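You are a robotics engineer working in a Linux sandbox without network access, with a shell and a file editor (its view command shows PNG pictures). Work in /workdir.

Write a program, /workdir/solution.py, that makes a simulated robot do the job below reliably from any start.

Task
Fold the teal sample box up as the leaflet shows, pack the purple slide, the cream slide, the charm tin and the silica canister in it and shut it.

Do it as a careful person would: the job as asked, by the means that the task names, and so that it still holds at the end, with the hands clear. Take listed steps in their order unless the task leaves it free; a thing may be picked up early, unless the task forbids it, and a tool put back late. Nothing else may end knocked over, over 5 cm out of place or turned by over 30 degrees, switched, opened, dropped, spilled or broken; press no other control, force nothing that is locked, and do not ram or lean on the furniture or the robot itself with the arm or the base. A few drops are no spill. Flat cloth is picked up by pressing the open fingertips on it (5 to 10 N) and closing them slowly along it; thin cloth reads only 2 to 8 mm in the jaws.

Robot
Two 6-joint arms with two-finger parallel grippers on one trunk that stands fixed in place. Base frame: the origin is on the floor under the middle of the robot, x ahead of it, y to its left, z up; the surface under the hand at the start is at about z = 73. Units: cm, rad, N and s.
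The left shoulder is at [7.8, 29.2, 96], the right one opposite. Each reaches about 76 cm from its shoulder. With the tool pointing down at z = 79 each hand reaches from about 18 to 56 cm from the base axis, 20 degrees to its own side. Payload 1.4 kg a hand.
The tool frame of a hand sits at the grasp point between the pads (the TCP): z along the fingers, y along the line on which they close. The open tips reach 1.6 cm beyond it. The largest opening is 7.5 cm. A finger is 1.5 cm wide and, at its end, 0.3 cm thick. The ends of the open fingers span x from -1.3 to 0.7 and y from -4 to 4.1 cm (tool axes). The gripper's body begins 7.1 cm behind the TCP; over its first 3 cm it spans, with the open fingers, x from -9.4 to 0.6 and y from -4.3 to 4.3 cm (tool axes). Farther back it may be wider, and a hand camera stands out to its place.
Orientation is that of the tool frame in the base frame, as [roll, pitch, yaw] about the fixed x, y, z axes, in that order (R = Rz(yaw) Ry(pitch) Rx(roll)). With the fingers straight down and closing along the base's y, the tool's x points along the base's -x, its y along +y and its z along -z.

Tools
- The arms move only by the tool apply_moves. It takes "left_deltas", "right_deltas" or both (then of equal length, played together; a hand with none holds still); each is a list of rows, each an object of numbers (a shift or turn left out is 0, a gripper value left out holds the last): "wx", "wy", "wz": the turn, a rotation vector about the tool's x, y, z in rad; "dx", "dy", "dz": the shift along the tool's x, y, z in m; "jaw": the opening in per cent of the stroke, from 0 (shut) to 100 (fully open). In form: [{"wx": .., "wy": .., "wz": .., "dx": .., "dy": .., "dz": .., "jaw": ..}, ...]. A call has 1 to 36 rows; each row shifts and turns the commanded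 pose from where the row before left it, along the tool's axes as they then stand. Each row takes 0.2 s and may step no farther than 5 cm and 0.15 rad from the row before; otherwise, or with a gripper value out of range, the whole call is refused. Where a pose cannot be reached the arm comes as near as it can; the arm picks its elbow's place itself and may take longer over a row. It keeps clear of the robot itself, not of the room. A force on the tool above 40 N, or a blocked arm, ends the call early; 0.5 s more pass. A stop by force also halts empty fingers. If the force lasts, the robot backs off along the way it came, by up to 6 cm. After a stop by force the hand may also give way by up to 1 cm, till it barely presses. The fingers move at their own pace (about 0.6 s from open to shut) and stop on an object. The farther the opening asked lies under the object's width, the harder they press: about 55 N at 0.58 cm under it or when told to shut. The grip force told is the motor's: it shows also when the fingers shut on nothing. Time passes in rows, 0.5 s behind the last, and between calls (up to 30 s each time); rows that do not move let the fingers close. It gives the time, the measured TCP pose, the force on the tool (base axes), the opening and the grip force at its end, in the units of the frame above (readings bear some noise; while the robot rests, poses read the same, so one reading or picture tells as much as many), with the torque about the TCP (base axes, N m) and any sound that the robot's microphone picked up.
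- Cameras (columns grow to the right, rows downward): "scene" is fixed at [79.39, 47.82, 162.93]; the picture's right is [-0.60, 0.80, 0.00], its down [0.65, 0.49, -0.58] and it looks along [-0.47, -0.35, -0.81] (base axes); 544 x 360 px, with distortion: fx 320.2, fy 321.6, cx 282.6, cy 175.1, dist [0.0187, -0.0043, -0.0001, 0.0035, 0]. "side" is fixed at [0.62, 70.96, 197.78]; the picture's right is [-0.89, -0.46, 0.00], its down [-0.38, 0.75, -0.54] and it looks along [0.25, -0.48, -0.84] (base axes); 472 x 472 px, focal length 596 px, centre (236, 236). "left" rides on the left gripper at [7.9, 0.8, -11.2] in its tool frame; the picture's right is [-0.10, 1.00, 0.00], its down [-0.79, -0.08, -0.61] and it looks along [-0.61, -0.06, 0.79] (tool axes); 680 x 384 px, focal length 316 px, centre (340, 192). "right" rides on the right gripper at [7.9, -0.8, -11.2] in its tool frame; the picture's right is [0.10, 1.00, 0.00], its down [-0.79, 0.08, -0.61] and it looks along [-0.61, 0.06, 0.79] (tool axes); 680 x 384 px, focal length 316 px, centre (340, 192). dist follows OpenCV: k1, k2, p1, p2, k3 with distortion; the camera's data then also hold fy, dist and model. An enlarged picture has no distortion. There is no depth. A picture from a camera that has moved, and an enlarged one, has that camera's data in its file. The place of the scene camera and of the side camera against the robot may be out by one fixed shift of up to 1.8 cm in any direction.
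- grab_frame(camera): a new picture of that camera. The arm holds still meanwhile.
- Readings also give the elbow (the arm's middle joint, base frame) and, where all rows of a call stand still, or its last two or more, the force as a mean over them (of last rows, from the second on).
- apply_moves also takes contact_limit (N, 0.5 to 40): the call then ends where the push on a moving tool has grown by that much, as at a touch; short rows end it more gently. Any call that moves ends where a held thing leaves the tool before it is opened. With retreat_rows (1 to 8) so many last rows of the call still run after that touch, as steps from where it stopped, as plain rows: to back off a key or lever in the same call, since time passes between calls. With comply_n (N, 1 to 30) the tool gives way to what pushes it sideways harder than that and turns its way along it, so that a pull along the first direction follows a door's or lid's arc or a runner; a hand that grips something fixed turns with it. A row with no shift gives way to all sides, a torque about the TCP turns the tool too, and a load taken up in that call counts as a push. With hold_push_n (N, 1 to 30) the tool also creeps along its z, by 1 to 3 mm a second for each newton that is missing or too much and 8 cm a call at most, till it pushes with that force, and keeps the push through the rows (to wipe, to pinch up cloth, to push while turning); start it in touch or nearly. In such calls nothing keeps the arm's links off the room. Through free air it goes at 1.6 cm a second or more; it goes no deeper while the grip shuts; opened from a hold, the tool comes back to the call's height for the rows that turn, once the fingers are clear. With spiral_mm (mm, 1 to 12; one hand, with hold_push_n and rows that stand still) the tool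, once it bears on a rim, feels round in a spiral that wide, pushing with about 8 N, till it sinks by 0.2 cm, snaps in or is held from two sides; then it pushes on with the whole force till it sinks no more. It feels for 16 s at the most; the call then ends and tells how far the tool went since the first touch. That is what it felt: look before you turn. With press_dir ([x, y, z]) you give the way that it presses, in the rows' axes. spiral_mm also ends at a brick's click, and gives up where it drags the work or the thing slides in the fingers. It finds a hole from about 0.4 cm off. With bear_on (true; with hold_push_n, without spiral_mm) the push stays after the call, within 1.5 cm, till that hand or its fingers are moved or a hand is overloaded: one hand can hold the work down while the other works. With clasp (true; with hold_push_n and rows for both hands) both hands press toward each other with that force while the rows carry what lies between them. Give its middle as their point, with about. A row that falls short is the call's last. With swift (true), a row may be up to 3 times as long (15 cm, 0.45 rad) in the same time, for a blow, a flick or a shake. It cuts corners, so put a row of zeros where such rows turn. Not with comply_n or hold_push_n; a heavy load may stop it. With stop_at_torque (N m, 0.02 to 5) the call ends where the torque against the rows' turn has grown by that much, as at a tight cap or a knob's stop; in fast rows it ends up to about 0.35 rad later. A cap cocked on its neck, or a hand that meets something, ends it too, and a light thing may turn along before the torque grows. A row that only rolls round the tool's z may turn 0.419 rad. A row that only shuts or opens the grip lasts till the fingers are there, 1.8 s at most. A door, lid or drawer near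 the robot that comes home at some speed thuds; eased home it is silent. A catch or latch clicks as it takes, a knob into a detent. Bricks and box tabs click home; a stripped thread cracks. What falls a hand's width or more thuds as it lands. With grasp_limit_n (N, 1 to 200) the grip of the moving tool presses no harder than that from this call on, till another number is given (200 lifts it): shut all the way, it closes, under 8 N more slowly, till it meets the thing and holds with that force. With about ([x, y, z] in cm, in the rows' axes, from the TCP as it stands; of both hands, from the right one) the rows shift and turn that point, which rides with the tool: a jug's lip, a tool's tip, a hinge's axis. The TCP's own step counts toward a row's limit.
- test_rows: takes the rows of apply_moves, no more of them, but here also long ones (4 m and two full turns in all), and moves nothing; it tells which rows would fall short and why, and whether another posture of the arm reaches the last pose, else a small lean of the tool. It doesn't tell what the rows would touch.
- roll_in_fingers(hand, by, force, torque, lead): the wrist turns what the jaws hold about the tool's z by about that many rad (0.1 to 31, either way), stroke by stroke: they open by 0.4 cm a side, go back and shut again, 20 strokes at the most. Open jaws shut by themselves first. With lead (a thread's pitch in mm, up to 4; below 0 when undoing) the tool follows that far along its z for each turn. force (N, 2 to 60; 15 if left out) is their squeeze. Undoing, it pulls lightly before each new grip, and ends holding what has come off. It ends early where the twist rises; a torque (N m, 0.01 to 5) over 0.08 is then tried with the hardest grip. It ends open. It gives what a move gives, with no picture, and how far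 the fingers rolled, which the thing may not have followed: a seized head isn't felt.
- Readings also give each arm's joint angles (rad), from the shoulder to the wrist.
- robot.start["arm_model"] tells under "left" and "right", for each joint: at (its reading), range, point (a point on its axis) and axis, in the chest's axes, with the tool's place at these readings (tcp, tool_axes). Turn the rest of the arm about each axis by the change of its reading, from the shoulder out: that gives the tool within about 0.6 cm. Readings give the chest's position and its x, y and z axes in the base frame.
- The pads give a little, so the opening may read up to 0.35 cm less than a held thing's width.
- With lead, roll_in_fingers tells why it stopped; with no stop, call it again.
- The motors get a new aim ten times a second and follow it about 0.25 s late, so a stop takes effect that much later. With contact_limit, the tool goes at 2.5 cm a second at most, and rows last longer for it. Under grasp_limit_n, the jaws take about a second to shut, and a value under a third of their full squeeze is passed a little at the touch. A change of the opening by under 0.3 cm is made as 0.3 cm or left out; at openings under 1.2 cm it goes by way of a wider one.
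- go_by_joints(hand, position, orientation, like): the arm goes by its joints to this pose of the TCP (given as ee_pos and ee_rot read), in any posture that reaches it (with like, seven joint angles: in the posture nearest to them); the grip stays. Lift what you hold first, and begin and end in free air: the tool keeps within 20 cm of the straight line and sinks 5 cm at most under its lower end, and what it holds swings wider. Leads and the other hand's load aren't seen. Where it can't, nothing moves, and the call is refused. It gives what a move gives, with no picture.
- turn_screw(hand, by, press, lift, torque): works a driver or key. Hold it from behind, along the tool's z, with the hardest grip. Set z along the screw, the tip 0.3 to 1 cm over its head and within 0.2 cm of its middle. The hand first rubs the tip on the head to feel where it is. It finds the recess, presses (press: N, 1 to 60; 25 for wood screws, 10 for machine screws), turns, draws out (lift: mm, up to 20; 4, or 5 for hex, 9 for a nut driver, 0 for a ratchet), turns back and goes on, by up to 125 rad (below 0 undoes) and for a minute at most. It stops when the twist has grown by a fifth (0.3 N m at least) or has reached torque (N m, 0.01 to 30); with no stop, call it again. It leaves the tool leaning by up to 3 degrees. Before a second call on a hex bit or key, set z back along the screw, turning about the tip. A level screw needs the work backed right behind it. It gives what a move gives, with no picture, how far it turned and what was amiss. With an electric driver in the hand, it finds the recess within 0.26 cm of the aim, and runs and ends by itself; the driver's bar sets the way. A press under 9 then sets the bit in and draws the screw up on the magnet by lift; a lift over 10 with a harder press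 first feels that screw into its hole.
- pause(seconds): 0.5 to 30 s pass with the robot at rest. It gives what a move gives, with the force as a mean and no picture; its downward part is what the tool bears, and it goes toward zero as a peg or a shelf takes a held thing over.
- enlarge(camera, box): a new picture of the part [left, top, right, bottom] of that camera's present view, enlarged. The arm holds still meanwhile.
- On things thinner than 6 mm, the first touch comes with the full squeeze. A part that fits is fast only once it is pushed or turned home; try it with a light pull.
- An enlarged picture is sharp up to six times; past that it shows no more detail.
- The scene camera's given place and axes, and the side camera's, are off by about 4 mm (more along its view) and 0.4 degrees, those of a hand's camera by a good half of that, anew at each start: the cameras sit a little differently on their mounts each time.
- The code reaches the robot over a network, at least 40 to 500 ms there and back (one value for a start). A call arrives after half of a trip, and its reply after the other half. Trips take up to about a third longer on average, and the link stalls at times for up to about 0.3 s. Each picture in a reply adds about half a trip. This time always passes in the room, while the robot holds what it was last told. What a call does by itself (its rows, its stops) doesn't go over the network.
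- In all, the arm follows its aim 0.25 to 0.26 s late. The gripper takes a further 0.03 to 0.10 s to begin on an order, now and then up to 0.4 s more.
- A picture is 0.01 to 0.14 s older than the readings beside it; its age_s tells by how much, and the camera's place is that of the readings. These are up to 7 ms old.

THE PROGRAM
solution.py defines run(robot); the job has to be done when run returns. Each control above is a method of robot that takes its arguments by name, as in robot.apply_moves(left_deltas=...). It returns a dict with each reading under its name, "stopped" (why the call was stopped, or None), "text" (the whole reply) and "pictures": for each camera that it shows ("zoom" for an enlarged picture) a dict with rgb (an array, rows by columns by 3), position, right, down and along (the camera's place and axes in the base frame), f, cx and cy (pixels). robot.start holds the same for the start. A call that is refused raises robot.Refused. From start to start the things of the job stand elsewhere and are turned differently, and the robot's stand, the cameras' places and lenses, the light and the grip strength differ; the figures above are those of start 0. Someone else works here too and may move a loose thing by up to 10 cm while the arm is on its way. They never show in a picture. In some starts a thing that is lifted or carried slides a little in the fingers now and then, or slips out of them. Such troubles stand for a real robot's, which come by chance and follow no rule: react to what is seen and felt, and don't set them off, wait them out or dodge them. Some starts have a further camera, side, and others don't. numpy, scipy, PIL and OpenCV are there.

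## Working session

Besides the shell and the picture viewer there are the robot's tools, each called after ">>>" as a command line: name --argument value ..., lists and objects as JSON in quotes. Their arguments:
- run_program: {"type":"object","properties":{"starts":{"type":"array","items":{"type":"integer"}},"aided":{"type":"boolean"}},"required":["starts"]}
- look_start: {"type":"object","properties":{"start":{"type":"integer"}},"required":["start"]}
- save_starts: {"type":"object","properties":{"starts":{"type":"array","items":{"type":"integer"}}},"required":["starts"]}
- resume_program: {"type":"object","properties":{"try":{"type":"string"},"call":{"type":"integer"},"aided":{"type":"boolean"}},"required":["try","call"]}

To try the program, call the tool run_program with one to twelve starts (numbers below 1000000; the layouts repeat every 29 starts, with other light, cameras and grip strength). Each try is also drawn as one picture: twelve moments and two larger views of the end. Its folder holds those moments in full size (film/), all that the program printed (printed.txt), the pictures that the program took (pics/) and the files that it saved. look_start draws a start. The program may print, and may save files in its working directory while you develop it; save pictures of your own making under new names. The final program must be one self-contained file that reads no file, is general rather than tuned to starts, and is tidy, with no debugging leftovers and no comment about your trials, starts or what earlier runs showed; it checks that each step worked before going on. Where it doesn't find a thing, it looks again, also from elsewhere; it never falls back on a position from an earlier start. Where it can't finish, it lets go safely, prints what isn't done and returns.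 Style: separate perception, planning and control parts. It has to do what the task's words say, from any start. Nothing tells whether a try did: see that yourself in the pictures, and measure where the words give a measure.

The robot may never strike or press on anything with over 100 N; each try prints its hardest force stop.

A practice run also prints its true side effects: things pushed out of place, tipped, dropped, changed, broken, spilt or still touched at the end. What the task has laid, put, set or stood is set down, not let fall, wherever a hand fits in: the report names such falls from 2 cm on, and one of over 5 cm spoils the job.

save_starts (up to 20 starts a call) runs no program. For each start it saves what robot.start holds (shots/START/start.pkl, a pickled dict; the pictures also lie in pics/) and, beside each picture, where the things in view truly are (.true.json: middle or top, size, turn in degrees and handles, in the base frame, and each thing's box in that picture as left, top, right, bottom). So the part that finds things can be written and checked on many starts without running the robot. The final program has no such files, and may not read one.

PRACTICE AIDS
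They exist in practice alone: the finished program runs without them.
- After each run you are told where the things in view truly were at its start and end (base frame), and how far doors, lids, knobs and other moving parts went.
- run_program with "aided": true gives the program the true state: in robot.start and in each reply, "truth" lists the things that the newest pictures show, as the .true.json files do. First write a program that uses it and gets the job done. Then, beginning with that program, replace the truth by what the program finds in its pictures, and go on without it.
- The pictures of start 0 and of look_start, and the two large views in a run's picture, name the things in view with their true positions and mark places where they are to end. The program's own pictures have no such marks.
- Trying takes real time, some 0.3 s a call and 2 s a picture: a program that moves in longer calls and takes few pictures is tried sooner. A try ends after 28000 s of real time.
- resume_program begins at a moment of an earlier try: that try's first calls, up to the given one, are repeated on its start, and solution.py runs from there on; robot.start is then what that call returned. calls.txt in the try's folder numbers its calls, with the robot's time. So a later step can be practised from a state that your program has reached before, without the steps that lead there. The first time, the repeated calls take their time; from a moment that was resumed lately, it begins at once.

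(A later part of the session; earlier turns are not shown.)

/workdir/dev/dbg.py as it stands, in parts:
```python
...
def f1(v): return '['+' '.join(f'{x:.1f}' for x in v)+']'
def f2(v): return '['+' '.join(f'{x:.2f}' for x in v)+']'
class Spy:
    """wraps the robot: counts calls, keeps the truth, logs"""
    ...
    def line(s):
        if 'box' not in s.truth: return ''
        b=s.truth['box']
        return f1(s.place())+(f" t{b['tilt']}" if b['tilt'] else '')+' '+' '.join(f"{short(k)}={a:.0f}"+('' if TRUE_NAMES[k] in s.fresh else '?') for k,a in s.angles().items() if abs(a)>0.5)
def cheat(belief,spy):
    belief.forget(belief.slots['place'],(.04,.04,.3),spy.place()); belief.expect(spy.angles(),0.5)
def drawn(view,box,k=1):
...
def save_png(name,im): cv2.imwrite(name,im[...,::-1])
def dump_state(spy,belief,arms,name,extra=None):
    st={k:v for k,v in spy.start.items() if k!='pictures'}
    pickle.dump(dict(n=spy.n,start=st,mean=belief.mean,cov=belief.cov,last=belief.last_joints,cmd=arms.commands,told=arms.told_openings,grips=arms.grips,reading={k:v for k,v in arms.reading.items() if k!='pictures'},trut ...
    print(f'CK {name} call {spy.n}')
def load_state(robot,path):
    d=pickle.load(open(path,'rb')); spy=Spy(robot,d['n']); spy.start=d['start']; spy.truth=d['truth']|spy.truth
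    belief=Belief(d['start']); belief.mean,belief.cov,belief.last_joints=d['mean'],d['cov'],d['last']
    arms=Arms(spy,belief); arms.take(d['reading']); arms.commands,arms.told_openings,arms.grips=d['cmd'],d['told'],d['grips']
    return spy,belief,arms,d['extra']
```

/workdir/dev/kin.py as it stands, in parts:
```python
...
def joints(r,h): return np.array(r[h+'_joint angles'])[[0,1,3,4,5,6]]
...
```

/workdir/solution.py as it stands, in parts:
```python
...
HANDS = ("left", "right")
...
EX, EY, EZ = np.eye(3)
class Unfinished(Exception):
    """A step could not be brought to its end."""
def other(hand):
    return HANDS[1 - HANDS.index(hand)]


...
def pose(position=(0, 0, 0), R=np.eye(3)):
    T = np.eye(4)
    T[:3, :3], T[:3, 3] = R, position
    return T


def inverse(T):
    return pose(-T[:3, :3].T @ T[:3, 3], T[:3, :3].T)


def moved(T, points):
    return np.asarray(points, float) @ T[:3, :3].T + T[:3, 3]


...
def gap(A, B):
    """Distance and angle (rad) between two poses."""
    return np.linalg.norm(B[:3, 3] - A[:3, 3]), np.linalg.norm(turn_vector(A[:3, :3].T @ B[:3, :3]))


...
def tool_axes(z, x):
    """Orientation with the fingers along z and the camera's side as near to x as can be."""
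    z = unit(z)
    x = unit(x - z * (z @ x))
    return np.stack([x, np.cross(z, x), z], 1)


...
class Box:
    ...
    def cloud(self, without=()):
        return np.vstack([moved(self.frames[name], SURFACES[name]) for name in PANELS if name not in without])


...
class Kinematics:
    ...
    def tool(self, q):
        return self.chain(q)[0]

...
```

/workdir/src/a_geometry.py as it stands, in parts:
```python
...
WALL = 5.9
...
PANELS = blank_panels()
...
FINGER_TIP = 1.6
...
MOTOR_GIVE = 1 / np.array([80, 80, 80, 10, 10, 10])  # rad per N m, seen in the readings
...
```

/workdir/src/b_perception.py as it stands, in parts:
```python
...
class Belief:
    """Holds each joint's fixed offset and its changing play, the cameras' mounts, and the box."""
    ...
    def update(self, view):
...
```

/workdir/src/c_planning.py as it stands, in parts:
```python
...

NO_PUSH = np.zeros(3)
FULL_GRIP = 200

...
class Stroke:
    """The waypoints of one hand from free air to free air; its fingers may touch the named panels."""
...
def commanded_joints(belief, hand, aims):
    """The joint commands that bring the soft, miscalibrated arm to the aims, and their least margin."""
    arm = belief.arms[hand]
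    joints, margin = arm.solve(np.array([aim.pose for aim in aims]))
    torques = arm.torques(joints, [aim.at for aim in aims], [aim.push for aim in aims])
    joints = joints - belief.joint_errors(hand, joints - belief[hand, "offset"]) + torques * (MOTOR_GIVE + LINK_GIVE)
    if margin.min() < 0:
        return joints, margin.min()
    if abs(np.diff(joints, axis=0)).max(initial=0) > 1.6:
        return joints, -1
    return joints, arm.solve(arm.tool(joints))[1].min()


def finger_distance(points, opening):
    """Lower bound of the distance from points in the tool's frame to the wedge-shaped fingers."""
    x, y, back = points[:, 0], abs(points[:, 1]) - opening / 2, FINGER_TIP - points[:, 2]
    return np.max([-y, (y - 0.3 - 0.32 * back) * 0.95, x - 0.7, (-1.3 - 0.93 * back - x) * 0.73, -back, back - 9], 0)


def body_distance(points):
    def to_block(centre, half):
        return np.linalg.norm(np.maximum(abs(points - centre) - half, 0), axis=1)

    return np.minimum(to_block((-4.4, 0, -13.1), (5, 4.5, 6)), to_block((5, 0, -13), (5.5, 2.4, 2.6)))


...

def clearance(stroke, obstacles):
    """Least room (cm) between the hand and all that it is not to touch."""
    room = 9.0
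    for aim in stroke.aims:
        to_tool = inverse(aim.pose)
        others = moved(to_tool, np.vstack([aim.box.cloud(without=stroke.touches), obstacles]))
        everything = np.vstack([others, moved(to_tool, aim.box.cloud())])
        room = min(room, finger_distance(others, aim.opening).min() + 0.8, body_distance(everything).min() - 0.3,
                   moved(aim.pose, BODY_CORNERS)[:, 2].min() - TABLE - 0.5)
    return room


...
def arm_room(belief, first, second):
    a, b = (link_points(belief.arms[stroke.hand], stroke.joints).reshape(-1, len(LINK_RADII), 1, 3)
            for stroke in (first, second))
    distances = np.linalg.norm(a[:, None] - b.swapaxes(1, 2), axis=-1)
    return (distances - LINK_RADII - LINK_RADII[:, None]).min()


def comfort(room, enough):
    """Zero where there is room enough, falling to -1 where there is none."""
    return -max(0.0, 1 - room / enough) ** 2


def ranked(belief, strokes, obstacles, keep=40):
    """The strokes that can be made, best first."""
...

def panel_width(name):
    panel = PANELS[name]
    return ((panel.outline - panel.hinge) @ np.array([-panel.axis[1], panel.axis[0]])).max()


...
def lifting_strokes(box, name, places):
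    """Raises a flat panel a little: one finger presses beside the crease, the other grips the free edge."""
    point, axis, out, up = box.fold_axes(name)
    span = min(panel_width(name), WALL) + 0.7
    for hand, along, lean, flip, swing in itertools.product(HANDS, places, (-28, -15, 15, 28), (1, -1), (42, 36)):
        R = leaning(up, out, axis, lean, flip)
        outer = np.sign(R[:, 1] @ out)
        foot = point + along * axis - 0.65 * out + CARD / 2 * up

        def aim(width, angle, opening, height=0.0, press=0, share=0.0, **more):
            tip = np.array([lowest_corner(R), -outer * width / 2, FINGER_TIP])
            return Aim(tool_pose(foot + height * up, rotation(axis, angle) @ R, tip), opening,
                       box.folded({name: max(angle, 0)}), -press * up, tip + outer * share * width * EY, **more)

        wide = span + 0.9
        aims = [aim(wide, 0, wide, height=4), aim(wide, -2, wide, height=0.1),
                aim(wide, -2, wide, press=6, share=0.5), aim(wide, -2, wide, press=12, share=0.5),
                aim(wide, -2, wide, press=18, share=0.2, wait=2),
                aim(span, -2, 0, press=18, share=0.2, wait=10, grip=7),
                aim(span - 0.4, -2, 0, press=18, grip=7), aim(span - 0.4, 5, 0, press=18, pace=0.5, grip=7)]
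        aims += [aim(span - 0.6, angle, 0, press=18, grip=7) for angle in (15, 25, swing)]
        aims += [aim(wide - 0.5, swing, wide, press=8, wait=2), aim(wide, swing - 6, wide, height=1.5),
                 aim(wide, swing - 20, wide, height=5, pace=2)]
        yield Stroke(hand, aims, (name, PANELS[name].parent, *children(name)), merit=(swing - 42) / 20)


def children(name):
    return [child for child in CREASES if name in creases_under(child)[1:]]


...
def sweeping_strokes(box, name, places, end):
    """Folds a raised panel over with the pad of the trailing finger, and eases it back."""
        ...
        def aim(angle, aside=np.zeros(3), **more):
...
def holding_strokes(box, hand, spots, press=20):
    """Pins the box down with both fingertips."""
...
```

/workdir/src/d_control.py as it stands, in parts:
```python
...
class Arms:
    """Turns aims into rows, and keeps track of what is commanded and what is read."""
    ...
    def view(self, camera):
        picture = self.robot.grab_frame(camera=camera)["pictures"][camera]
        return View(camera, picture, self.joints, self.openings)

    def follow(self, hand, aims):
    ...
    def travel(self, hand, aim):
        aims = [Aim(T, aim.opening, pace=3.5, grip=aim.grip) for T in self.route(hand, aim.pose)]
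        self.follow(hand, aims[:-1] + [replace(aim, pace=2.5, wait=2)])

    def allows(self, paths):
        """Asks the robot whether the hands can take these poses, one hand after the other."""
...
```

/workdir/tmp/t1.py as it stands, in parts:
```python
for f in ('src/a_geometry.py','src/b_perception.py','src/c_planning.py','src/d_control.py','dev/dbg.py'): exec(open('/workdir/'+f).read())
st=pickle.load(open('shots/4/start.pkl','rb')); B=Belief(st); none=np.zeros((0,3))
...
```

```bash
cd /workdir && cat > src/e_task.py <<'E'


# ======================================================================================================
# The task
# ======================================================================================================

PARKED = {hand: pose((30, 36 * s, 96), tool_axes(-EZ, -EX)) for hand, s in zip(HANDS, (1, -1))}


class Job:
    def __init__(self, robot):
        self.belief = Belief(robot.start)
        self.arms = Arms(robot, self.belief)
        self.obstacles = np.zeros((0, 3))

    @property
    def box(self):
        return self.belief.box

    def look(self, camera):
        return self.belief.update(self.arms.view(camera))

    def park(self, hand):
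        if gap(self.arms.tool(hand), PARKED[hand])[0] > 3:
            self.arms.travel(hand, Aim(PARKED[hand], self.arms.told_openings[hand]))

    def path(self, stroke, most):
        route = self.arms.route(stroke.hand, stroke.aims[0].pose)
        aims = [Aim(T, 0) for T in route[:-1]] + stroke.aims
        poses = self.belief.arms[stroke.hand].tool(commanded_joints(self.belief, stroke.hand, aims)[0])
        return list(poses[np.unique(np.linspace(0, len(poses) - 1, most).round().astype(int))])

    def choose(self, strokes):
        for stroke in ranked(self.belief, strokes, self.obstacles)[:8]:
            self.park(other(stroke.hand))
            if self.arms.allows({stroke.hand: self.path(stroke, 30)}):
                return stroke
        raise Unfinished("no way to reach")

    def choose_held(self, strokes, spots):
        """A stroke, and a hold of the other hand that leaves room for it."""
        box, pairs = self.box, []
        strokes = ranked(self.belief, strokes, self.obstacles, 20)
        for hand in {stroke.hand for stroke in strokes}:
            holds = ranked(self.belief, holding_strokes(box, other(hand), spots), self.obstacles, 150)
            for stroke in (stroke for stroke in strokes if stroke.hand == hand):
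                swept = np.vstack([aim.box.cloud(without=holds[0].touches) for aim in stroke.aims[::3]])
                for hold in holds:
                    pressing = replace(hold, joints=hold.joints[-1:])
                    room = arm_room(self.belief, stroke, pressing)
                    if room > -1:
                        lever = np.linalg.norm(hold.aims[-1].pose[:2, 3] - stroke.aims[2].pose[:2, 3])
                        pairs.append((stroke.merit + hold.merit + comfort(room, 4) - lever / 60, stroke, hold, swept))
        for hand in HANDS:
            self.park(hand)
        tried = 0
        for merit, stroke, hold, swept in sorted(pairs, key=lambda pair: -pair[0]):
            if clearance(replace(hold, aims=hold.aims[-1:]), swept) > 0.8:
                if self.arms.allows({hold.hand: self.path(hold, 10), stroke.hand: self.path(stroke, 26)}):
                    return stroke, hold
                tried += 1
                if tried > 25:
                    break
        raise Unfinished("no way to reach with both hands")

    def begin(self, stroke, planned_at):
        """Takes a hand to its stroke, looks once more, and returns the aims moved to where the box is."""
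        self.arms.travel(stroke.hand, stroke.aims[0])
        self.look(stroke.hand)
        change = self.box.place @ inverse(planned_at)
        return [replace(aim, pose=change @ aim.pose, push=change[:3, :3] @ aim.push) for aim in stroke.aims]

    def make(self, strokes):
        place = self.box.place
        stroke = self.choose(strokes)
        self.arms.follow(stroke.hand, self.begin(stroke, place))
        return stroke

    def make_held(self, strokes, spots):
        place = self.box.place
        stroke, hold = self.choose_held(strokes, spots)
        holding = self.begin(hold, place)
        self.arms.follow(hold.hand, holding)
        self.arms.follow(stroke.hand, self.begin(stroke, place))
        self.park(stroke.hand)
        self.arms.follow(hold.hand, holding[-2::-1])
        return stroke, hold
E
cat >> dev/dbg.py <<'E'
def desc(s,box=None):
    T=s.aims[min(2,len(s.aims)-1)].pose
    if box: T=inverse(box.place)@T
    return f"{s.hand} m={s.merit:.2f} p={f1(T[:3,3])} z={f2(T[:3,2])} x={f2(T[:3,0])}"
class DevJob(Job):
    """takes the box from the truth"""
    def setup(s,robot,ck=None):
        s.obstacles=np.zeros((0,3))
        if ck: s.spy,s.belief,s.arms,s.extra=load_state(robot,ck)
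        else:
            s.spy=Spy(robot); Job.__init__(s,s.spy)
        return s
    def look(s,camera,tag=''):
        v=s.arms.view(camera); cheat(s.belief,s.spy); sh=s.belief.update(v)
        s.spy.log.write(f'   look {camera} {sh:.2f}\n')
        if sh<0.6: print('   look',s.spy.n,camera,round(sh,2))
        save_png(f'v{s.spy.n:03d}_{camera}{tag}.png',drawn(v,s.box))
        pickle.dump((v.camera,v.told,v.focal,v.centre,v.rgb,v.joints,v.openings,s.spy.truth,s.spy.fresh,s.belief.mean),open(f'v{s.spy.n:03d}_{camera}.vw','wb'))
        return sh
    def sync(s,tag=''):
        s.arms.view('scene'); cheat(s.belief,s.spy); print(tag,s.spy.n,s.spy.line())
    def ck(s,name): dump_state(s.spy,s.belief,s.arms,name)
    def say(s,tag,h):
        M=inverse(s.box.place)@s.arms.tool(h); w=s.arms.openings[h]; r=s.arms.reading
        print(tag,*[f1(moved(M,(-.45,sg*w/2,1.6))) for sg in(1,-1)],'w',w,'F',np.round(s.box.place[:3,:3].T@r.get(h+'_mean force',r[h+'_ft_force']),0),s.spy.line())
    def calibrate(s):
        for h,sg in zip(HANDS,(1,-1)):
            s.park(other(h))
            for p,z,x in(((34,14*sg,94),(0,0,-1),(-1,0,0)),((42,8*sg,86),(0,-.3*sg,-1),(0,sg,0)),((32,2*sg,85),(.3,-.3*sg,-1),(-1,-.6*sg,0)),((46,14*sg,86),(.2,0,-1),(.4,sg,0))):
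                s.arms.travel(h,Aim(pose(p,tool_axes(z,np.array(x,float))),7.5)); s.look(h)
            print(h,np.degrees(s.belief[h,'offset']),s.belief[h,'mount'])
def devjob(robot,ck=None): return DevJob.__new__(DevJob).setup(robot,ck)
E
cat > dev/y1.py <<'E'
def run(robot):
    j=devjob(robot); j.calibrate(); j.sync(); j.ck('cal')
    for n in('side+','side-'):
        st=j.make(lifting_strokes(j.box,n,(-5,0,5))); print(desc(st,j.box)); j.park(st.hand); j.sync('lift')
        st,ho=j.make_held(sweeping_strokes(j.box,n,(-5,0,5),168),[(x,y) for x in(-4,0,4) for y in(-11,-5,5,11)]); print(desc(st,j.box),'|',desc(ho,j.box)); j.sync('sweep')
        j.ck(n)
E
cat > mk.sh <<'E'
#!/bin/bash
cd /workdir; cat src/[a-z]_*.py ${1:+dev/dbg.py} "$@" > solution.py; python3 -m py_compile solution.py
E
./mk.sh dev/y1.py
```

```text
(no output)
```

>>> run_program --starts '[4]' --aided true

```text
start 4: the program crashed; ended at 127 s after 43 calls; force stops 0; side effects: none; picture: runs/023_start4/film.png
truly, at the start (base frame, cm): teal sample box middle [41.2, 5.8, 73.1], turned -179.0 degrees; purple slide middle [29.1, 44.7, 75.2], turned -108.0 degrees; teal sample box inside top [41.2, 5.6, 73.3], turned -179.0 degrees; cream slide middle [52.5, 45.4, 75.2], turned 34.0 degrees; charm tin middle [26.9, -25.5, 74.1], turned 13.0 degrees; silica canister middle [43.0, -36.8, 74.5], turned 57.0 degrees; teal sample box inner wall middle [41.0, 22.9, 73.1], turned to -0.0 degrees (shut 90.0, open 0.0); teal sample box right front ear middle [27.5, 15.8, 73.1], turned to -0.0 degrees (shut 90.0, open 0.0); teal sample box wall top middle [41.0, 19.7, 73.1], turned to -0.0 degrees (shut 90.0, open 0.0); teal sample box front wall middle [41.1, 16.4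, 73.1], turned to -0.0 degrees (shut 90.0, open 0.0); teal sample box right side middle [27.6, 5.6, 73.1], turned to 0.0 degrees (shut 90.0, open 0.0); teal sample box right back ear middle [27.8, -4.7, 73.1], turned to 0.0 degrees (shut 90.0, open 0.0); teal sample box right lid wing middle [29.1, -15.5, 73.1], turned to 0.0 degrees (shut 90.0, open 0.0); teal sample box left front ear middle [54.7, 16.2, 73.1], turned to -0.0 degrees (shut 90.0, open 0.0); teal sample box back wall middle [41.4, -4.8, 73.1], turned to -0.0 degrees (shut 90.0, open 0.0); teal sample box lid middle [41.5, -14.9, 73.1], turned to -0.0 degrees (shut 90.0, open 0.0)
truly, at the end (base frame, cm): teal sample box middle [41.4, 5.8, 73.1], turned -179.0 degrees; purple slide middle [29.1, 44.7, 75.2], turned -108.0 degrees; teal sample box inside top [41.4, 5.6, 73.3], turned -179.0 degrees; cream slide middle [52.5, 45.4, 75.2], turned 34.0 degrees; charm tin middle [26.9, -25.5, 74.1], turned 13.0 degrees; silica canister middle [43.0, -36.8, 74.5], turned 57.0 degrees; teal sample box left side middle [55.0, 6.0, 73.6], turned to 9.3 degrees (shut 90.0, open 0.0); teal sample box left front ear middle [54.8, 16.3, 73.6], turned to 0.0 degrees (shut 90.0, open 0.0); teal sample box front wall middle [41.2, 16.4, 73.2], turned to 0.1 degrees (shut 90.0, open 0.0); teal sample box wall top middle [41.2, 19.7, 73.2], turned to -0.0 degrees (shut 90.0, open 0.0); teal sample box left back ear middle [55.1, -4.3, 73.6], turned to 0.0 degrees (shut 90.0, open 0.0); teal sample box inner wall middle [41.1, 22.9, 73.2], turned to -0.0 degrees (shut 90.0, open 0.0); teal sample box back wall middle [41.5, -4.8, 73.1], turned to -0.0 degrees (shut 90.0, open 0.0); leaflet middle [73.8, 10.9, 86.3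], turned -83.0 degrees; teal sample box right side middle [29.8, 5.6, 76.0], turned to 71.2 degrees (shut 90.0, open 0.0); teal sample box right front ear middle [29.6, 15.9, 75.9], turned to -1.2 degrees (shut 90.0, open 0.0)
truly, parts that move: teal sample box inner wall turns from 90 (shut) to 0 (open) degrees: -0 at the start, -0 to -0 on the way, -0 at the end; teal sample box right front ear turns from 90 (shut) to 0 (open) degrees: -0 at the start, -1.9 to -0 on the way, -1.2 at the end; teal sample box wall top turns from 90 (shut) to 0 (open) degrees: -0 at the start, -0 to -0 on the way, -0 at the end; teal sample box front wall turns from 90 (shut) to 0 (open) degrees: -0 at the start, -0 to 0.1 on the way, 0.1 at the end; teal sample box right side turns from 90 (shut) to 0 (open) degrees: 0 at the start, 0 to 135.4 on the way, 71.2 at the end; teal sample box right back ear turns from 90 (shut) to 0 (open) degrees: 0 at the start, -1.8 to 0.1 on the way, -1.3 at the end; teal sample box right lid wing turns from 90 (shut) to 0 (open) degrees: 0 at the start, 0 to 0 on the way, 0 at the end; teal sample box left front ear turns from 90 (shut) to 0 (open) degrees: -0 at the start, -0 to -0 on the way, 0 at the end
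left [ 1.91  0.93 -0.99  2.4  -1.37 -0.77] [ 0.14  0.17  0.18 -0.    0.   -0.  ]
right [ 0.82  0.41 -0.78 -0.16 -2.25 -1.27] [ 0.02  0.14  0.23 -0.    0.   -0.  ]
 19 [41.2 5.8 -179.0] 
CK cal call 19
right m=-0.01 p=[13.8 5.1 1.7] z=[-0.03 -0.26 -0.97] x=[-0.01 0.97 -0.26]
lift 27 [41.3 5.8 -179.0] s+=13
right m=-0.17 p=[12.6 0.2 2.4] z=[-0.17 -0.26 -0.95] x=[-0.05 0.97 -0.25] | left m=0.00 p=[0.1 -4.8 2.2] z=[0.26 0.43 -0.87] x=[0.44 0.74 0.50]
sweep 38 [41.3 5.8 -179.0] s+=72 fe+=-1 be+=-1
CK side+ call 38
   call 43 stopped in row 28 (left hand): the arm was blocked (hand on something outside); the commanded pose is now the measured one []
Traceback (most recent call last):
  File "solution.py", line 1109, in run
    st=j.make(lifting_strokes(j.box,n,(-5,0,5))); print(desc(st,j.box)); j.park(st.hand); j.sync('lift')
  File "solution.py", line 1009, in make
    self.arms.follow(stroke.hand, self.begin(stroke, place))
    ~~~~~~~~~~~~~~~~^^^^^^^^^^^^^^^^^^^^^^^^^^^^^^^^^^^^^^^^
  File "solution.py", line 890, in follow
    self.play(hand, path, grip)
    ~~~~~~~~~^^^^^^^^^^^^^^^^^^
  File "solution.py", line 906, in play
    raise Stopped(self.reading["stopped"] or "out of reach")
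<run_path>.Stopped: stopped in row 28 (left hand): the arm was blocked (hand on something outside); the commanded pose is now the measured one
```

```bash
cd /workdir && tail -32 runs/023_start4/log.txt | cut -c1-220; ls runs/023_start4
```

```text
   look left 0.95
10 apply_moves ['left_deltas'] None [] [41.2 5.8 -179.0] 
11 apply_moves ['right_deltas'] None [] [41.2 5.8 -179.0] 
   look right 0.97
13 apply_moves ['right_deltas'] None [] [41.2 5.8 -179.0] 
   look right 0.98
15 apply_moves ['right_deltas'] None [] [41.2 5.8 -179.0] 
   look right 0.96
17 apply_moves ['right_deltas'] None [] [41.2 5.8 -179.0] 
   look right 0.90
20 test []
21 apply_moves ['right_deltas'] None [] [41.2 5.8 -179.0] 
   look right 0.99
23 apply_moves ['right_deltas'] None [] [41.2 5.8 -179.0] 
24 apply_moves ['right_deltas', 'grasp_limit_n'] None [] [41.2 5.8 -179.0] s+=13
25 apply_moves ['right_deltas', 'grasp_limit_n'] None [] [41.3 5.8 -179.0] s+=13
26 apply_moves ['right_deltas'] None [] [41.3 5.8 -179.0] s+=13
28 test []
29 apply_moves ['left_deltas'] None [] [41.3 5.8 -179.0] s+=13
   look left 0.98
31 apply_moves ['left_deltas'] None [] [41.3 5.8 -179.0] s+=13
32 apply_moves ['right_deltas'] None [] [41.3 5.8 -179.0] s+=13
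   look right 0.97
34 apply_moves ['right_deltas'] None [] [41.3 5.8 -179.0] s+=135 fe+=-2 be+=-2
35 apply_moves ['right_deltas'] None [] [41.3 5.8 -179.0] s+=72 fe+=-1 be+=-1
36 apply_moves ['right_deltas'] None [] [41.3 5.8 -179.0] s+=72 fe+=-1 be+=-1
37 apply_moves ['left_deltas'] None [] [41.3 5.8 -179.0] s+=72 fe+=-1 be+=-1
39 test []
40 apply_moves ['left_deltas'] None [] [41.3 5.8 -179.0] s+=72 fe+=-1 be+=-1?
   look left 0.75
42 apply_moves ['left_deltas'] None [] [41.3 5.8 -179.0] s+=72 fe+=-1 be+=-1?
43 apply_moves ['left_deltas', 'grasp_limit_n'] stopped in row 28 (left hand): the arm was blocked (hand on something outside); the commanded pose is now the measured one [] [41.4 5.8 -179.0] s+=71 s-=9 fe+=-1 be+=-1?
calls.txt
ck_cal.pkl
ck_side+.pkl
film
film.png
log.txt
pics
printed.txt
solution.py
v003_left.png
v003_left.vw
v005_left.png
v005_left.vw
v007_left.png
v007_left.vw
v009_left.png
v009_left.vw
v012_right.png
v012_right.vw
v014_right.png
v014_right.vw
v016_right.png
v016_right.vw
v018_right.png
v018_right.vw
v022_right.png
v022_right.vw
v030_left.png
v030_left.vw
v033_right.png
v033_right.vw
v041_left.png
v041_left.vw
```

View /workdir/runs/023_start4/film.png

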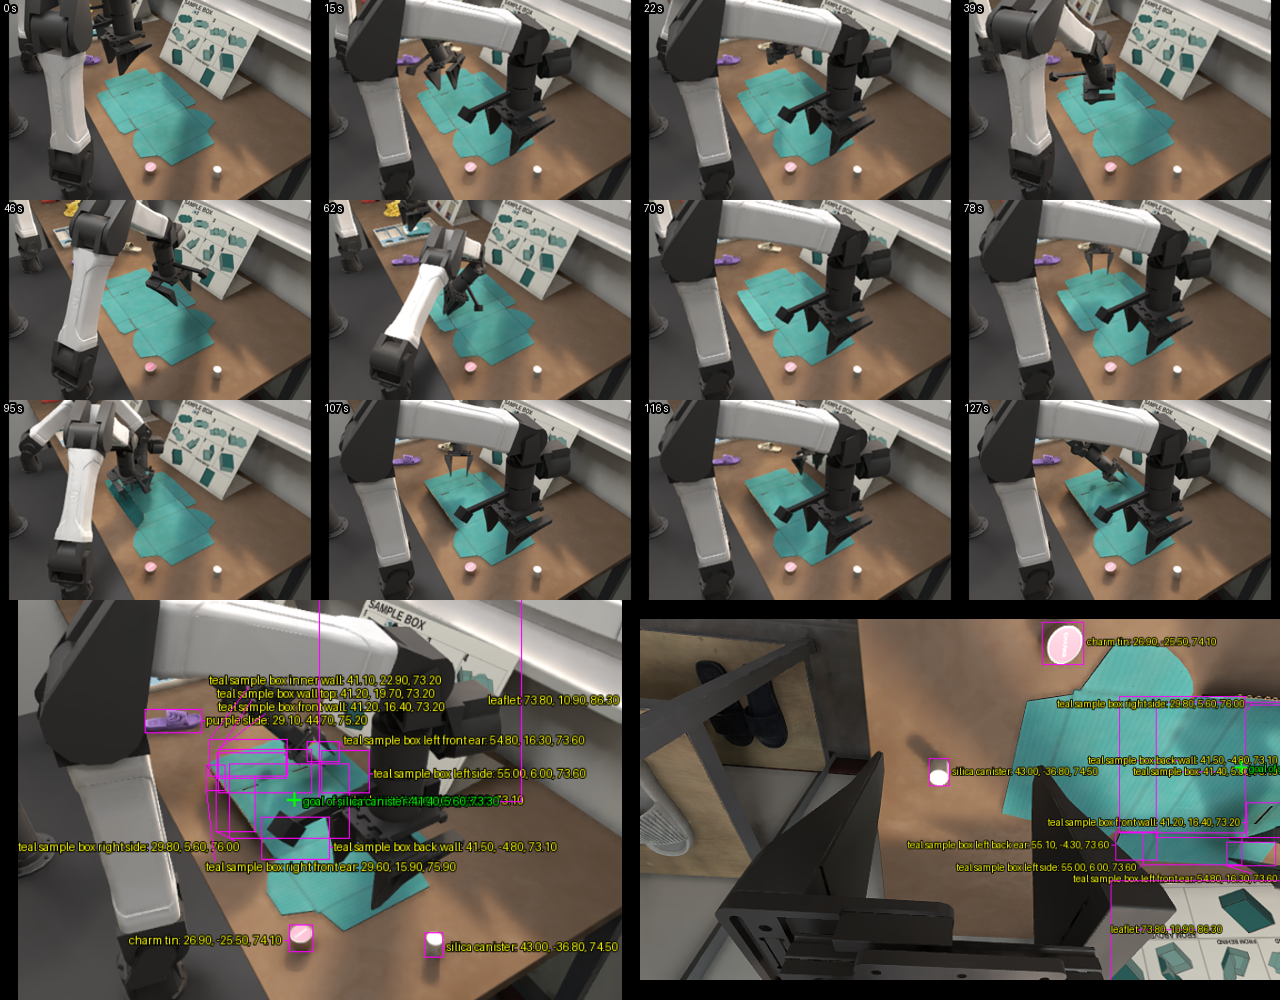

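```bash
cd /workdir && cat >> dev/dbg.py <<'E'
_take=Arms.take
def _logged_take(s,r):
    _take(s,r)
    if hasattr(s,'commands') and isinstance(s.robot,Spy):
        s.robot.log.write('      '+' | '.join(f"{h[0]} gap {gap(s.commands[h],s.poses[h])[0]:.1f} {np.degrees(gap(s.commands[h],s.poses[h])[1]):.0f}d F{f1(r.get(h+'_mean force',r[h+'_ft_force']))} w{s.openings[h]}" for h in HANDS)+'\n')
Arms.take=_logged_take
def stepwise(j,hand,aims,tag=''):
    for i,a in enumerate(aims):
        try: j.arms.follow(hand,[a])
        except Stopped as e: print('STOP',i,e); j.say(f'{tag}{i}',hand); return False
        j.say(f'{tag}{i} g{gap(j.arms.commands[hand],j.arms.poses[hand])[0]:.1f}',hand)
    return True
E
cat > dev/y1.py <<'E'
def run(robot):
    j=devjob(robot,'/workdir/runs/023_start4/ck_side+.pkl'); n='side-'
    place=j.box.place; st=j.choose(lifting_strokes(j.box,n,(-5,0,5))); print(desc(st,j.box))
    aims=j.begin(st,place); print(np.degrees(st.joints[-4]))
    stepwise(j,st.hand,aims); print(j.arms.reading['text'])
E
./mk.sh dev/y1.py
```

```text
(no output)
```

>>> resume_program --try "023_start4" --call 38 --aided true

```text
start 4: the program ran to its end; ended at 133 s after 14 calls; force stops 0; side effects: none; picture: runs/024_start4/film.png
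truly, at the start (base frame, cm): teal sample box middle [41.2, 5.8, 73.1], turned -179.0 degrees; purple slide middle [29.1, 44.7, 75.2], turned -108.0 degrees; teal sample box inside top [41.2, 5.6, 73.3], turned -179.0 degrees; cream slide middle [52.5, 45.4, 75.2], turned 34.0 degrees; charm tin middle [26.9, -25.5, 74.1], turned 13.0 degrees; silica canister middle [43.0, -36.8, 74.5], turned 57.0 degrees; teal sample box inner wall middle [41.0, 22.9, 73.1], turned to -0.0 degrees (shut 90.0, open 0.0); teal sample box right front ear middle [27.5, 15.8, 73.1], turned to -0.0 degrees (shut 90.0, open 0.0); teal sample box wall top middle [41.0, 19.7, 73.1], turned to -0.0 degrees (shut 90.0, open 0.0); teal sample box front wall middle [41.1, 16.4, 73.1], turned to -0.0 degrees (shut 90.0, open 0.0); teal sample box right side middle [27.6, 5.6, 73.1], turned to 0.0 degrees (shut 90.0, open 0.0); teal sample box right back ear middle [27.8, -4.7, 73.1], turned to 0.0 degrees (shut 90.0, open 0.0); teal sample box right lid wing middle [29.1, -15.5, 73.1], turned to 0.0 degrees (shut 90.0, open 0.0); teal sample box left front ear middle [54.7, 16.2, 73.1], turned to -0.0 degrees (shut 90.0, open 0.0); teal sample box back wall middle [41.4, -4.8, 73.1], turned to -0.0 degrees (shut 90.0, open 0.0); teal sample box lid middle [41.5, -14.9, 73.1], turned to -0.0 degrees (shut 90.0, open 0.0)
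truly, at the end (base frame, cm): teal sample box middle [41.3, 5.8, 73.1], turned -179.0 degrees; purple slide middle [29.1, 44.7, 75.2], turned -108.0 degrees; teal sample box inside top [41.3, 5.6, 73.3], turned -179.0 degrees; cream slide middle [52.5, 45.4, 75.2], turned 34.0 degrees; charm tin middle [26.9, -25.5, 74.1], turned 13.0 degrees; silica canister middle [43.0, -36.8, 74.5], turned 57.0 degrees; teal sample box left side middle [54.9, 6.1, 73.7], turned to 10.0 degrees (shut 90.0, open 0.0); teal sample box left front ear middle [54.7, 16.3, 73.7], turned to 0.0 degrees (shut 90.0, open 0.0); teal sample box front wall middle [41.1, 16.4, 73.2], turned to 0.0 degrees (shut 90.0, open 0.0); teal sample box wall top middle [41.1, 19.7, 73.2], turned to -0.0 degrees (shut 90.0, open 0.0); teal sample box left back ear middle [55.1, -4.2, 73.7], turned to 0.0 degrees (shut 90.0, open 0.0); teal sample box inner wall middle [41.0, 23.0, 73.2], turned to -0.0 degrees (shut 90.0, open 0.0); teal sample box back wall middle [41.5, -4.8, 73.2], turned to 0.0 degrees (shut 90.0, open 0.0); leaflet middle [73.8, 10.9, 86.3], turned -83.0 degrees; teal sample box right side middle [29.7, 5.6, 76.0], turned to 71.2 degrees (shut 90.0, open 0.0); teal sample box right front ear middle [29.5, 15.9, 75.9], turned to -1.2 degrees (shut 90.0, open 0.0)
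truly, parts that move: teal sample box inner wall turns from 90 (shut) to 0 (open) degrees: -0 at the start, -0 to -0 on the way, -0 at the end; teal sample box right front ear turns from 90 (shut) to 0 (open) degrees: -0 at the start, -1.9 to -0 on the way, -1.2 at the end; teal sample box wall top turns from 90 (shut) to 0 (open) degrees: -0 at the start, -0 to -0 on the way, -0 at the end; teal sample box front wall turns from 90 (shut) to 0 (open) degrees: -0 at the start, -0 to -0 on the way, 0 at the end; teal sample box right side turns from 90 (shut) to 0 (open) degrees: 0 at the start, 0 to 135.4 on the way, 71.2 at the end; teal sample box right back ear turns from 90 (shut) to 0 (open) degrees: 0 at the start, -1.8 to 0.1 on the way, -1.3 at the end; teal sample box right lid wing turns from 90 (shut) to 0 (open) degrees: 0 at the start, 0 to 0 on the way, 0 at the end; teal sample box left front ear turns from 90 (shut) to 0 (open) degrees: -0 at the start, -0 to -0 on the way, 0 at the end
left m=0.00 p=[-13.8 -5.5 1.7] z=[0.03 0.47 -0.88] x=[0.02 -0.88 -0.47]
[-24.78 -42.3  112.42  -1.96  -9.57  84.7 ]
0 g0.3 [-17.6 -4.5 4.9] [-10.1 -4.5 4.9] w 7.5 F [-9.  3. -1.] [41.3 5.8 -179.0] s+=72 fe+=-1 be+=-1?
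1 g0.3 [-17.3 -4.4 0.7] [-9.8 -4.4 0.9] w 7.5 F [ 1. -1.  1.] [41.3 5.8 -179.0] s+=72 fe+=-1 be+=-1?
2 g3.1 [-17.2 -4.5 0.2] [-9.7 -4.5 0.5] w 7.49 F [-3.  1.  6.] [41.3 5.8 -179.0] s+=72 fe+=-1 be+=-1?
3 g6.0 [-17.0 -4.5 -0.0] [-9.5 -4.6 0.3] w 7.49 F [ 8. -2. 13.] [41.3 5.8 -179.0] s+=72 fe+=-1 be+=-1?
4 g8.2 [-17.1 -4.6 -0.2] [-9.6 -4.8 0.0] w 7.46 F [ 3. -0. 18.] [41.3 5.8 -179.0] s+=72 fe+=-1 be+=-1?
5 g8.3 [-16.5 -4.7 -0.1] [-9.9 -4.8 -0.0] w 6.56 F [-3.  1. 18.] [41.4 5.8 -179.0] s+=71 fe+=-1 be+=-1?
6 g7.9 [-16.6 -4.7 -0.1] [-10.0 -4.8 0.0] w 6.56 F [-5.  1. 18.] [41.4 5.8 -179.0] s+=71 fe+=-1 be+=-1?
7 g8.9 [-16.2 -4.4 0.7] [-9.7 -4.5 0.1] w 6.54 F [-4.  1. 18.] [41.4 5.8 -179.0] s+=71 s-=8 fe+=-1 be+=-1?
8 g10.7 [-15.5 -4.4 1.6] [-9.2 -4.5 -0.0] w 6.5 F [-5.  1. 16.] [41.4 5.8 -179.0] s+=71 s-=19 fe+=-1 be+=-1?
9 g12.7 [-14.8 -4.5 2.4] [-9.2 -4.6 -0.1] w 6.14 F [-3.  0. 17.] [41.4 5.8 -179.0] s+=71 s-=28 fe+=-1 be+=-1?
   call 52 stopped in row 5 (left hand): the arm was blocked (hand on something outside); the commanded pose is now the measured one []
STOP 10 stopped in row 5 (left hand): the arm was blocked (hand on something outside); the commanded pose is now the measured one
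10 [-13.0 -4.3 3.4] [-10.7 -4.3 1.4] w 3.01 F [-1.  2. -0.] [41.3 5.8 -179.0] s+=71 s-=10 fe+=-1 be+=-1?
time_s: 133.2
left_ee_pos: [52.36, 10.1, 77.72]
left_ee_rot: [2.285, 0.34, 1.189]
left_ft_force: [1.1, -1.5, -0.5]
left_wrist_torque: [0.01, -0.02, 0.04]
left_gripper_width: 3.01
left_grasp_force: 0.1
left_joint angles: [0.428, 0.721, 0.0, 2.131, -0.602, 1.386, -1.279]
left_elbow: [23.69, 21.99, 115.82]
right_ee_pos: [29.73, -35.46, 96.17]
right_ee_rot: [3.101, 0.005, 3.107]
right_ft_force: [1.4, 0.1, 0.7]
right_wrist_torque: [0.01, 0.01, -0.02]
right_gripper_width: 7.5
right_grasp_force: 0.1
right_joint angles: [-0.222, 0.061, 0.0, 1.836, 1.246, 1.531, -0.185]
right_elbow: [9.48, -30.8, 122.4]
left joints allow a turn about the tool's z of: [0.698, -3.316]
chest position: [0.01, -0.02, 96.01]
chest axes: [[1.0, 0.0002, 0.0], [-0.0002, 1.0, 0.0], [0.0, 0.0, 1.0]]
stops so far: 1
stopped in row 5 (left hand): the arm was blocked (hand on something outside); the commanded pose is now the measured one
```

```bash
cd /workdir && python3 - <<'E'
s=open('src/c_planning.py').read()
a=s.index("        wide = span + 0.9"); b=s.index("        yield Stroke(hand, aims, (name, PANELS[name].parent, *children(name)), merit=(swing")
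s=s[:a]+'''        wide = span + 0.9
        aims = [aim(wide, 0, wide, height=4), aim(wide, -2, wide, height=0.1),
                aim(wide, -2, wide, press=PRESS / 2, share=0.5), aim(wide, -2, wide, press=PRESS, share=0.3, wait=2),
                aim(span, -2, 0, press=PRESS, share=0.25, wait=10, grip=PINCH),
                aim(span, -2, 0, press=PRESS, grip=PINCH), aim(span, 5, 0, press=PRESS, pace=0.5, grip=PINCH)]
        aims += [aim(span, angle, 0, press=PRESS, grip=PINCH) for angle in (15, 25, swing)]
        aims += [aim(wide - 0.5, swing, wide, press=PRESS / 2, wait=2), aim(wide, swing - 6, wide, height=1.5),
                 aim(wide, swing - 20, wide, height=5, pace=2)]
'''+s[b:]
s=s.replace("def panel_width(name):","PRESS, PINCH = 12, 4\n\n\ndef panel_width(name):")
open('src/c_planning.py','w').write(s)
E
cat > dev/y1.py <<'E'
SPOTS=[(x,y) for x in(-4,0,4) for y in(-11,-5,5,11)]
def held_stepwise(j,strokes,spots,first=0,last=99):
    place=j.box.place; st,ho=j.choose_held(strokes,spots); print(desc(st,j.box),'|',desc(ho,j.box))
    holding=j.begin(ho,place); j.arms.follow(ho.hand,holding); aims=j.begin(st,place)
    if first: j.arms.follow(st.hand,aims[:first])
    stepwise(j,st.hand,aims[first:last])
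    if aims[last:]: j.arms.follow(st.hand,aims[last:])
    j.park(st.hand); j.arms.follow(ho.hand,holding[-2::-1]); j.sync('done')
def run(robot):
    j=devjob(robot,'/workdir/runs/023_start4/ck_side+.pkl'); n='side-'
    place=j.box.place; st=j.choose(lifting_strokes(j.box,n,(-5,0,5))); print(desc(st,j.box))
    aims=j.begin(st,place); j.arms.follow(st.hand,aims[:4]); stepwise(j,st.hand,aims[4:10]); j.arms.follow(st.hand,aims[10:]); j.park(st.hand); j.sync()
    held_stepwise(j,sweeping_strokes(j.box,n,(-5,0,5),168),SPOTS,9,15); j.ck('sides')
    n='wing-'
    st=j.make(lifting_strokes(j.box,n,(0,))); j.sync()
    held_stepwise(j,sweeping_strokes(j.box,n,(0,),168),[(x,y) for x in(-4,0,4) for y in(11,18,24)],9,15)
E
./mk.sh dev/y1.py
```

```text
(no output)
```

>>> resume_program --try "023_start4" --call 38 --aided true

```text
start 4: the program ran to its end; ended at 247 s after 57 calls; force stops 0; side effects: none; picture: runs/025_start4/film.png
truly, at the start (base frame, cm): teal sample box middle [41.2, 5.8, 73.1], turned -179.0 degrees; purple slide middle [29.1, 44.7, 75.2], turned -108.0 degrees; teal sample box inside top [41.2, 5.6, 73.3], turned -179.0 degrees; cream slide middle [52.5, 45.4, 75.2], turned 34.0 degrees; charm tin middle [26.9, -25.5, 74.1], turned 13.0 degrees; silica canister middle [43.0, -36.8, 74.5], turned 57.0 degrees; teal sample box inner wall middle [41.0, 22.9, 73.1], turned to -0.0 degrees (shut 90.0, open 0.0); teal sample box right front ear middle [27.5, 15.8, 73.1], turned to -0.0 degrees (shut 90.0, open 0.0); teal sample box wall top middle [41.0, 19.7, 73.1], turned to -0.0 degrees (shut 90.0, open 0.0); teal sample box front wall middle [41.1, 16.4, 73.1], turned to -0.0 degrees (shut 90.0, open 0.0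); teal sample box right side middle [27.6, 5.6, 73.1], turned to 0.0 degrees (shut 90.0, open 0.0); teal sample box right back ear middle [27.8, -4.7, 73.1], turned to 0.0 degrees (shut 90.0, open 0.0); teal sample box right lid wing middle [29.1, -15.5, 73.1], turned to 0.0 degrees (shut 90.0, open 0.0); teal sample box left front ear middle [54.7, 16.2, 73.1], turned to -0.0 degrees (shut 90.0, open 0.0); teal sample box back wall middle [41.4, -4.8, 73.1], turned to -0.0 degrees (shut 90.0, open 0.0); teal sample box lid middle [41.5, -14.9, 73.1], turned to -0.0 degrees (shut 90.0, open 0.0)
truly, at the end (base frame, cm): teal sample box middle [39.6, 5.4, 73.2], turned -178.0 degrees; purple slide middle [29.1, 44.7, 75.2], turned -108.0 degrees; teal sample box inside top [39.6, 5.3, 73.3], turned -178.0 degrees; cream slide middle [52.5, 45.4, 75.2], turned 34.0 degrees; charm tin middle [26.9, -25.5, 74.1], turned 13.0 degrees; silica canister middle [43.0, -36.8, 74.5], turned 57.0 degrees; teal sample box lid middle [40.3, -15.3, 73.1], turned to 0.0 degrees (shut 90.0, open 0.0); teal sample box back wall middle [40.0, -5.2, 73.2], turned to -0.0 degrees (shut 90.0, open 0.0); teal sample box left lid wing middle [52.7, -15.2, 73.7], turned to 13.7 degrees (shut 90.0, open 0.0); teal sample box left back ear middle [53.6, -4.4, 73.2], turned to 0.0 degrees (shut 90.0, open 0.0); teal sample box lid flap middle [40.6, -24.9, 73.2], turned to 0.1 degrees (shut 90.0, open 0.0); teal sample box right back ear middle [28.3, -5.2, 75.9], turned to -1.2 degrees (shut 90.0, open 0.0); teal sample box right lid wing middle [27.9, -16.0, 73.2], turned to 0.1 degrees (shut 90.0, open 0.0); teal sample box left side middle [53.2, 5.9, 73.2], turned to 0.7 degrees (shut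 90.0, open 0.0); teal sample box right side middle [28.0, 5.1, 76.0], turned to 70.6 degrees (shut 90.0, open 0.0); teal sample box front wall middle [39.3, 16.1, 73.2], turned to 0.0 degrees (shut 90.0, open 0.0)
truly, parts that move: teal sample box inner wall turns from 90 (shut) to 0 (open) degrees: -0 at the start, -0 to -0 on the way, -0 at the end; teal sample box right front ear turns from 90 (shut) to 0 (open) degrees: -0 at the start, -1.3 to -0 on the way, -1.2 at the end; teal sample box wall top turns from 90 (shut) to 0 (open) degrees: -0 at the start, -0 to -0 on the way, -0 at the end; teal sample box front wall turns from 90 (shut) to 0 (open) degrees: -0 at the start, -0 to 0.1 on the way, 0 at the end; teal sample box right side turns from 90 (shut) to 0 (open) degrees: 0 at the start, 0 to 71.5 on the way, 70.6 at the end; teal sample box right back ear turns from 90 (shut) to 0 (open) degrees: 0 at the start, -1.3 to 0 on the way, -1.2 at the end; teal sample box right lid wing turns from 90 (shut) to 0 (open) degrees: 0 at the start, 0 to 0.1 on the way, 0.1 at the end; teal sample box left front ear turns from 90 (shut) to 0 (open) degrees: -0 at the start, -0 to -0 on the way, 0 at the end
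 x=[0.02 -0.88 -0.47]
0 g5.7 [-16.4 -4.6 0.0] [-10.5 -4.6 0.2] w 5.94 F [-3.  1. 11.] [41.3 5.8 -179.0] s+=71 fe+=-1 be+=-1?
1 g5.2 [-16.4 -4.6 0.1] [-10.5 -4.6 0.2] w 5.94 F [ 1.  0. 13.] [41.3 5.8 -179.0] s+=71 fe+=-1 be+=-1?
2 g6.0 [-16.3 -4.5 0.8] [-10.4 -4.5 0.3] w 5.92 F [-6.  1. 12.] [41.3 5.8 -179.0] s+=71 s-=7 fe+=-1 be+=-1?
3 g7.3 [-15.9 -4.5 1.8] [-10.2 -4.5 0.3] w 5.9 F [-5.  2. 11.] [41.3 5.8 -179.0] s+=71 s-=16 fe+=-1 be+=-1?
4 g7.6 [-13.3 -4.9 1.4] [-10.5 -4.9 0.2] w 3.06 F [ 2. -1.  9.] [41.5 5.9 -179.0] s+=71 fe+=-1 be+=-1?
5 g8.2 [-10.3 -5.1 0.2] [-10.3 -5.1 0.2] w 0.0 F [-5.  2.  5.] [41.6 6.2 -179.0] s+=71 fe+=-1 be+=-1?
 51 [40.2 5.6 -177.0] s+=71 fe+=-1 be+=-1
left m=-0.17 p=[-13.0 -4.8 2.8] z=[0.15 0.50 -0.85] x=[-0.09 0.87 0.49] | right m=0.00 p=[-0.6 5.4 2.1] z=[-0.22 0.14 -0.97] x=[-0.81 0.53 0.26]
   look 59 left 0.54
0 g0.4 [-2.0 -4.7 5.7] [-9.4 -4.6 4.4] w 7.5 F [-2.  1.  0.] [40.2 5.6 -177.0] s+=71 s-=1 fe+=-1? be+=-1
1 g0.4 [-1.1 -4.6 5.2] [-8.4 -4.6 3.9] w 7.5 F [-3.  0. -1.] [40.2 5.6 -177.0] s+=71 s-=1 fe+=-1? be+=-1
2 g0.4 [-0.2 -4.7 4.5] [-7.5 -4.6 3.2] w 7.5 F [-2.  0. -1.] [40.2 5.6 -177.0] s+=71 s-=1 fe+=-1? be+=-1
3 g0.4 [0.6 -4.7 3.6] [-6.8 -4.6 2.3] w 7.5 F [-1. -0. -0.] [40.2 5.6 -177.0] s+=71 s-=1 fe+=-1? be+=-1
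4 g0.4 [0.7 -4.6 3.0] [-6.7 -4.6 1.8] w 7.5 F [-2. -1.  1.] [40.2 5.6 -177.0] s+=71 s-=1 fe+=-1? be+=-1
5 g0.4 [0.8 -4.6 3.0] [-6.6 -4.6 1.8] w 7.5 F [-0. -0.  1.] [40.2 5.6 -177.0] s+=71 s-=1 fe+=-1? be+=-1
done 70 [40.2 5.6 -177.0] s+=71 s-=1 fe+=-1 be+=-1
CK sides call 70
 77 [40.0 5.6 -178.0] s+=71? s-=1 fe+=-1 be+=-1 w-=6
right m=-0.17 p=[-11.6 21.8 2.8] z=[0.15 -0.50 -0.85] x=[-0.09 -0.87 0.49] | left m=0.00 p=[-3.5 17.7 1.8] z=[-0.42 0.26 -0.87] x=[0.73 -0.46 -0.50]
0 g4.8 [-14.3 22.6 3.9] [-6.9 22.4 3.8] w 7.41 F [-15.   1.  -5.] [39.8 5.5 -178.0] s+=71 s-=1 fe+=-1? be+=-1 w-=14
1 g5.4 [-14.1 23.0 4.1] [-6.7 22.6 3.8] w 7.38 F [-16.   4.  -4.] [39.7 5.4 -178.0] s+=71 s-=1 fe+=-1? be+=-1 w-=14
2 g6.2 [-14.2 23.1 4.3] [-6.8 22.6 3.9] w 7.38 F [-15.   3.  -1.] [39.7 5.4 -178.0] s+=71 s-=1 fe+=-1? be+=-1 w-=14
3 g6.7 [-14.1 23.3 4.3] [-6.7 22.7 3.8] w 7.38 F [-13.   3.   1.] [39.7 5.4 -178.0] s+=71 s-=1 fe+=-1? be+=-1 w-=14
4 g2.7 [-9.6 22.6 2.3] [-2.2 22.3 2.8] w 7.46 F [-1.  1.  1.] [39.6 5.4 -178.0] s+=71 s-=1 fe+=-1? be+=-1 w-=14
5 g2.7 [-9.6 22.6 2.3] [-2.2 22.3 2.8] w 7.46 F [-0.  2.  1.] [39.6 5.4 -178.0] s+=71 s-=1 fe+=-1? be+=-1 w-=14
done 95 [39.6 5.4 -178.0] s+=71 s-=1 fe+=-1? be+=-1 w-=14
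```

```bash
cd /workdir && python3 - <<'E'
s=open('src/c_planning.py').read()
s=s.replace("PRESS, PINCH = 12, 4","PRESS, PINCH = 18, 8")
s=s.replace("span = min(panel_width(name), WALL) + 0.7","span = min(panel_width(name), WALL) + 1.0")
s=s.replace("along * axis - 0.65 * out","along * axis - 1.0 * out").replace("wide = span + 0.9","wide = span + 0.6")
s=s.replace("aim(wide, -2, wide, press=PRESS / 2, share=0.5), aim(wide, -2, wide, press=PRESS, share=0.3, wait=2),","aim(wide, -2, wide, press=PRESS / 2, share=0.5), aim(wide, -2, wide, press=PRESS, share=0.2, wait=2),")
s=s.replace("share=0.25, wait=10","share=0.2, wait=8")
s=s.replace('''    joints = joints - belief.joint_errors''','''    torques /= np.maximum(1, abs(torques * MOTOR_GIVE).max(-1, keepdims=True) / MOST_GIVE)
    joints = joints - belief.joint_errors''')
s=s.replace("NO_PUSH = np.zeros(3)\n","MOST_GIVE = 0.26  # rad; a joint that lags more than this counts as blocked\n")
s=s.replace('''def clearance(stroke, obstacles):''','''def hand_points(aim):
    """Points on the surface of the hand at an aim."""
    fingers = [(x, side * (aim.opening / 2 + y), FINGER_TIP - back) for side in (1, -1) for back in np.arange(9)
               for x in np.linspace(0.7, -1.3 - 0.93 * back, 2 + back // 2) for y in (0, 0.3 + 0.32 * back)]
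    body = itertools.product(np.linspace(0.6, -9.4, 4), np.linspace(-4.5, 4.5, 4), np.linspace(-7.1, -19, 5))
    camera = itertools.product((3, 6, 8.5, 10.5), (-2.4, 0, 2.4), (-10.4, -13, -15.6))
    return moved(aim.pose, [*fingers, *body, *camera])


def hand_room(stroke, points):
    """Least room between a hand along its stroke and some points."""
    local = [(moved(inverse(aim.pose), points), aim.opening) for aim in stroke.aims]
    return min(min(finger_distance(p, opening).min(), body_distance(p).min()) for p, opening in local)


def clearance(stroke, obstacles):''')
open('src/c_planning.py','w').write(s)
s=open('src/e_task.py').read()
s=s.replace("if clearance(replace(hold, aims=hold.aims[-1:]), swept) > 0.8:","if (clearance(replace(hold, aims=hold.aims[-1:]), swept) > 0.8\n                    and hand_room(stroke, hand_points(hold.aims[-1])) > 2):")
open('src/e_task.py','w').write(s)
E
./mk.sh dev/y1.py
```

```text
(no output)
```

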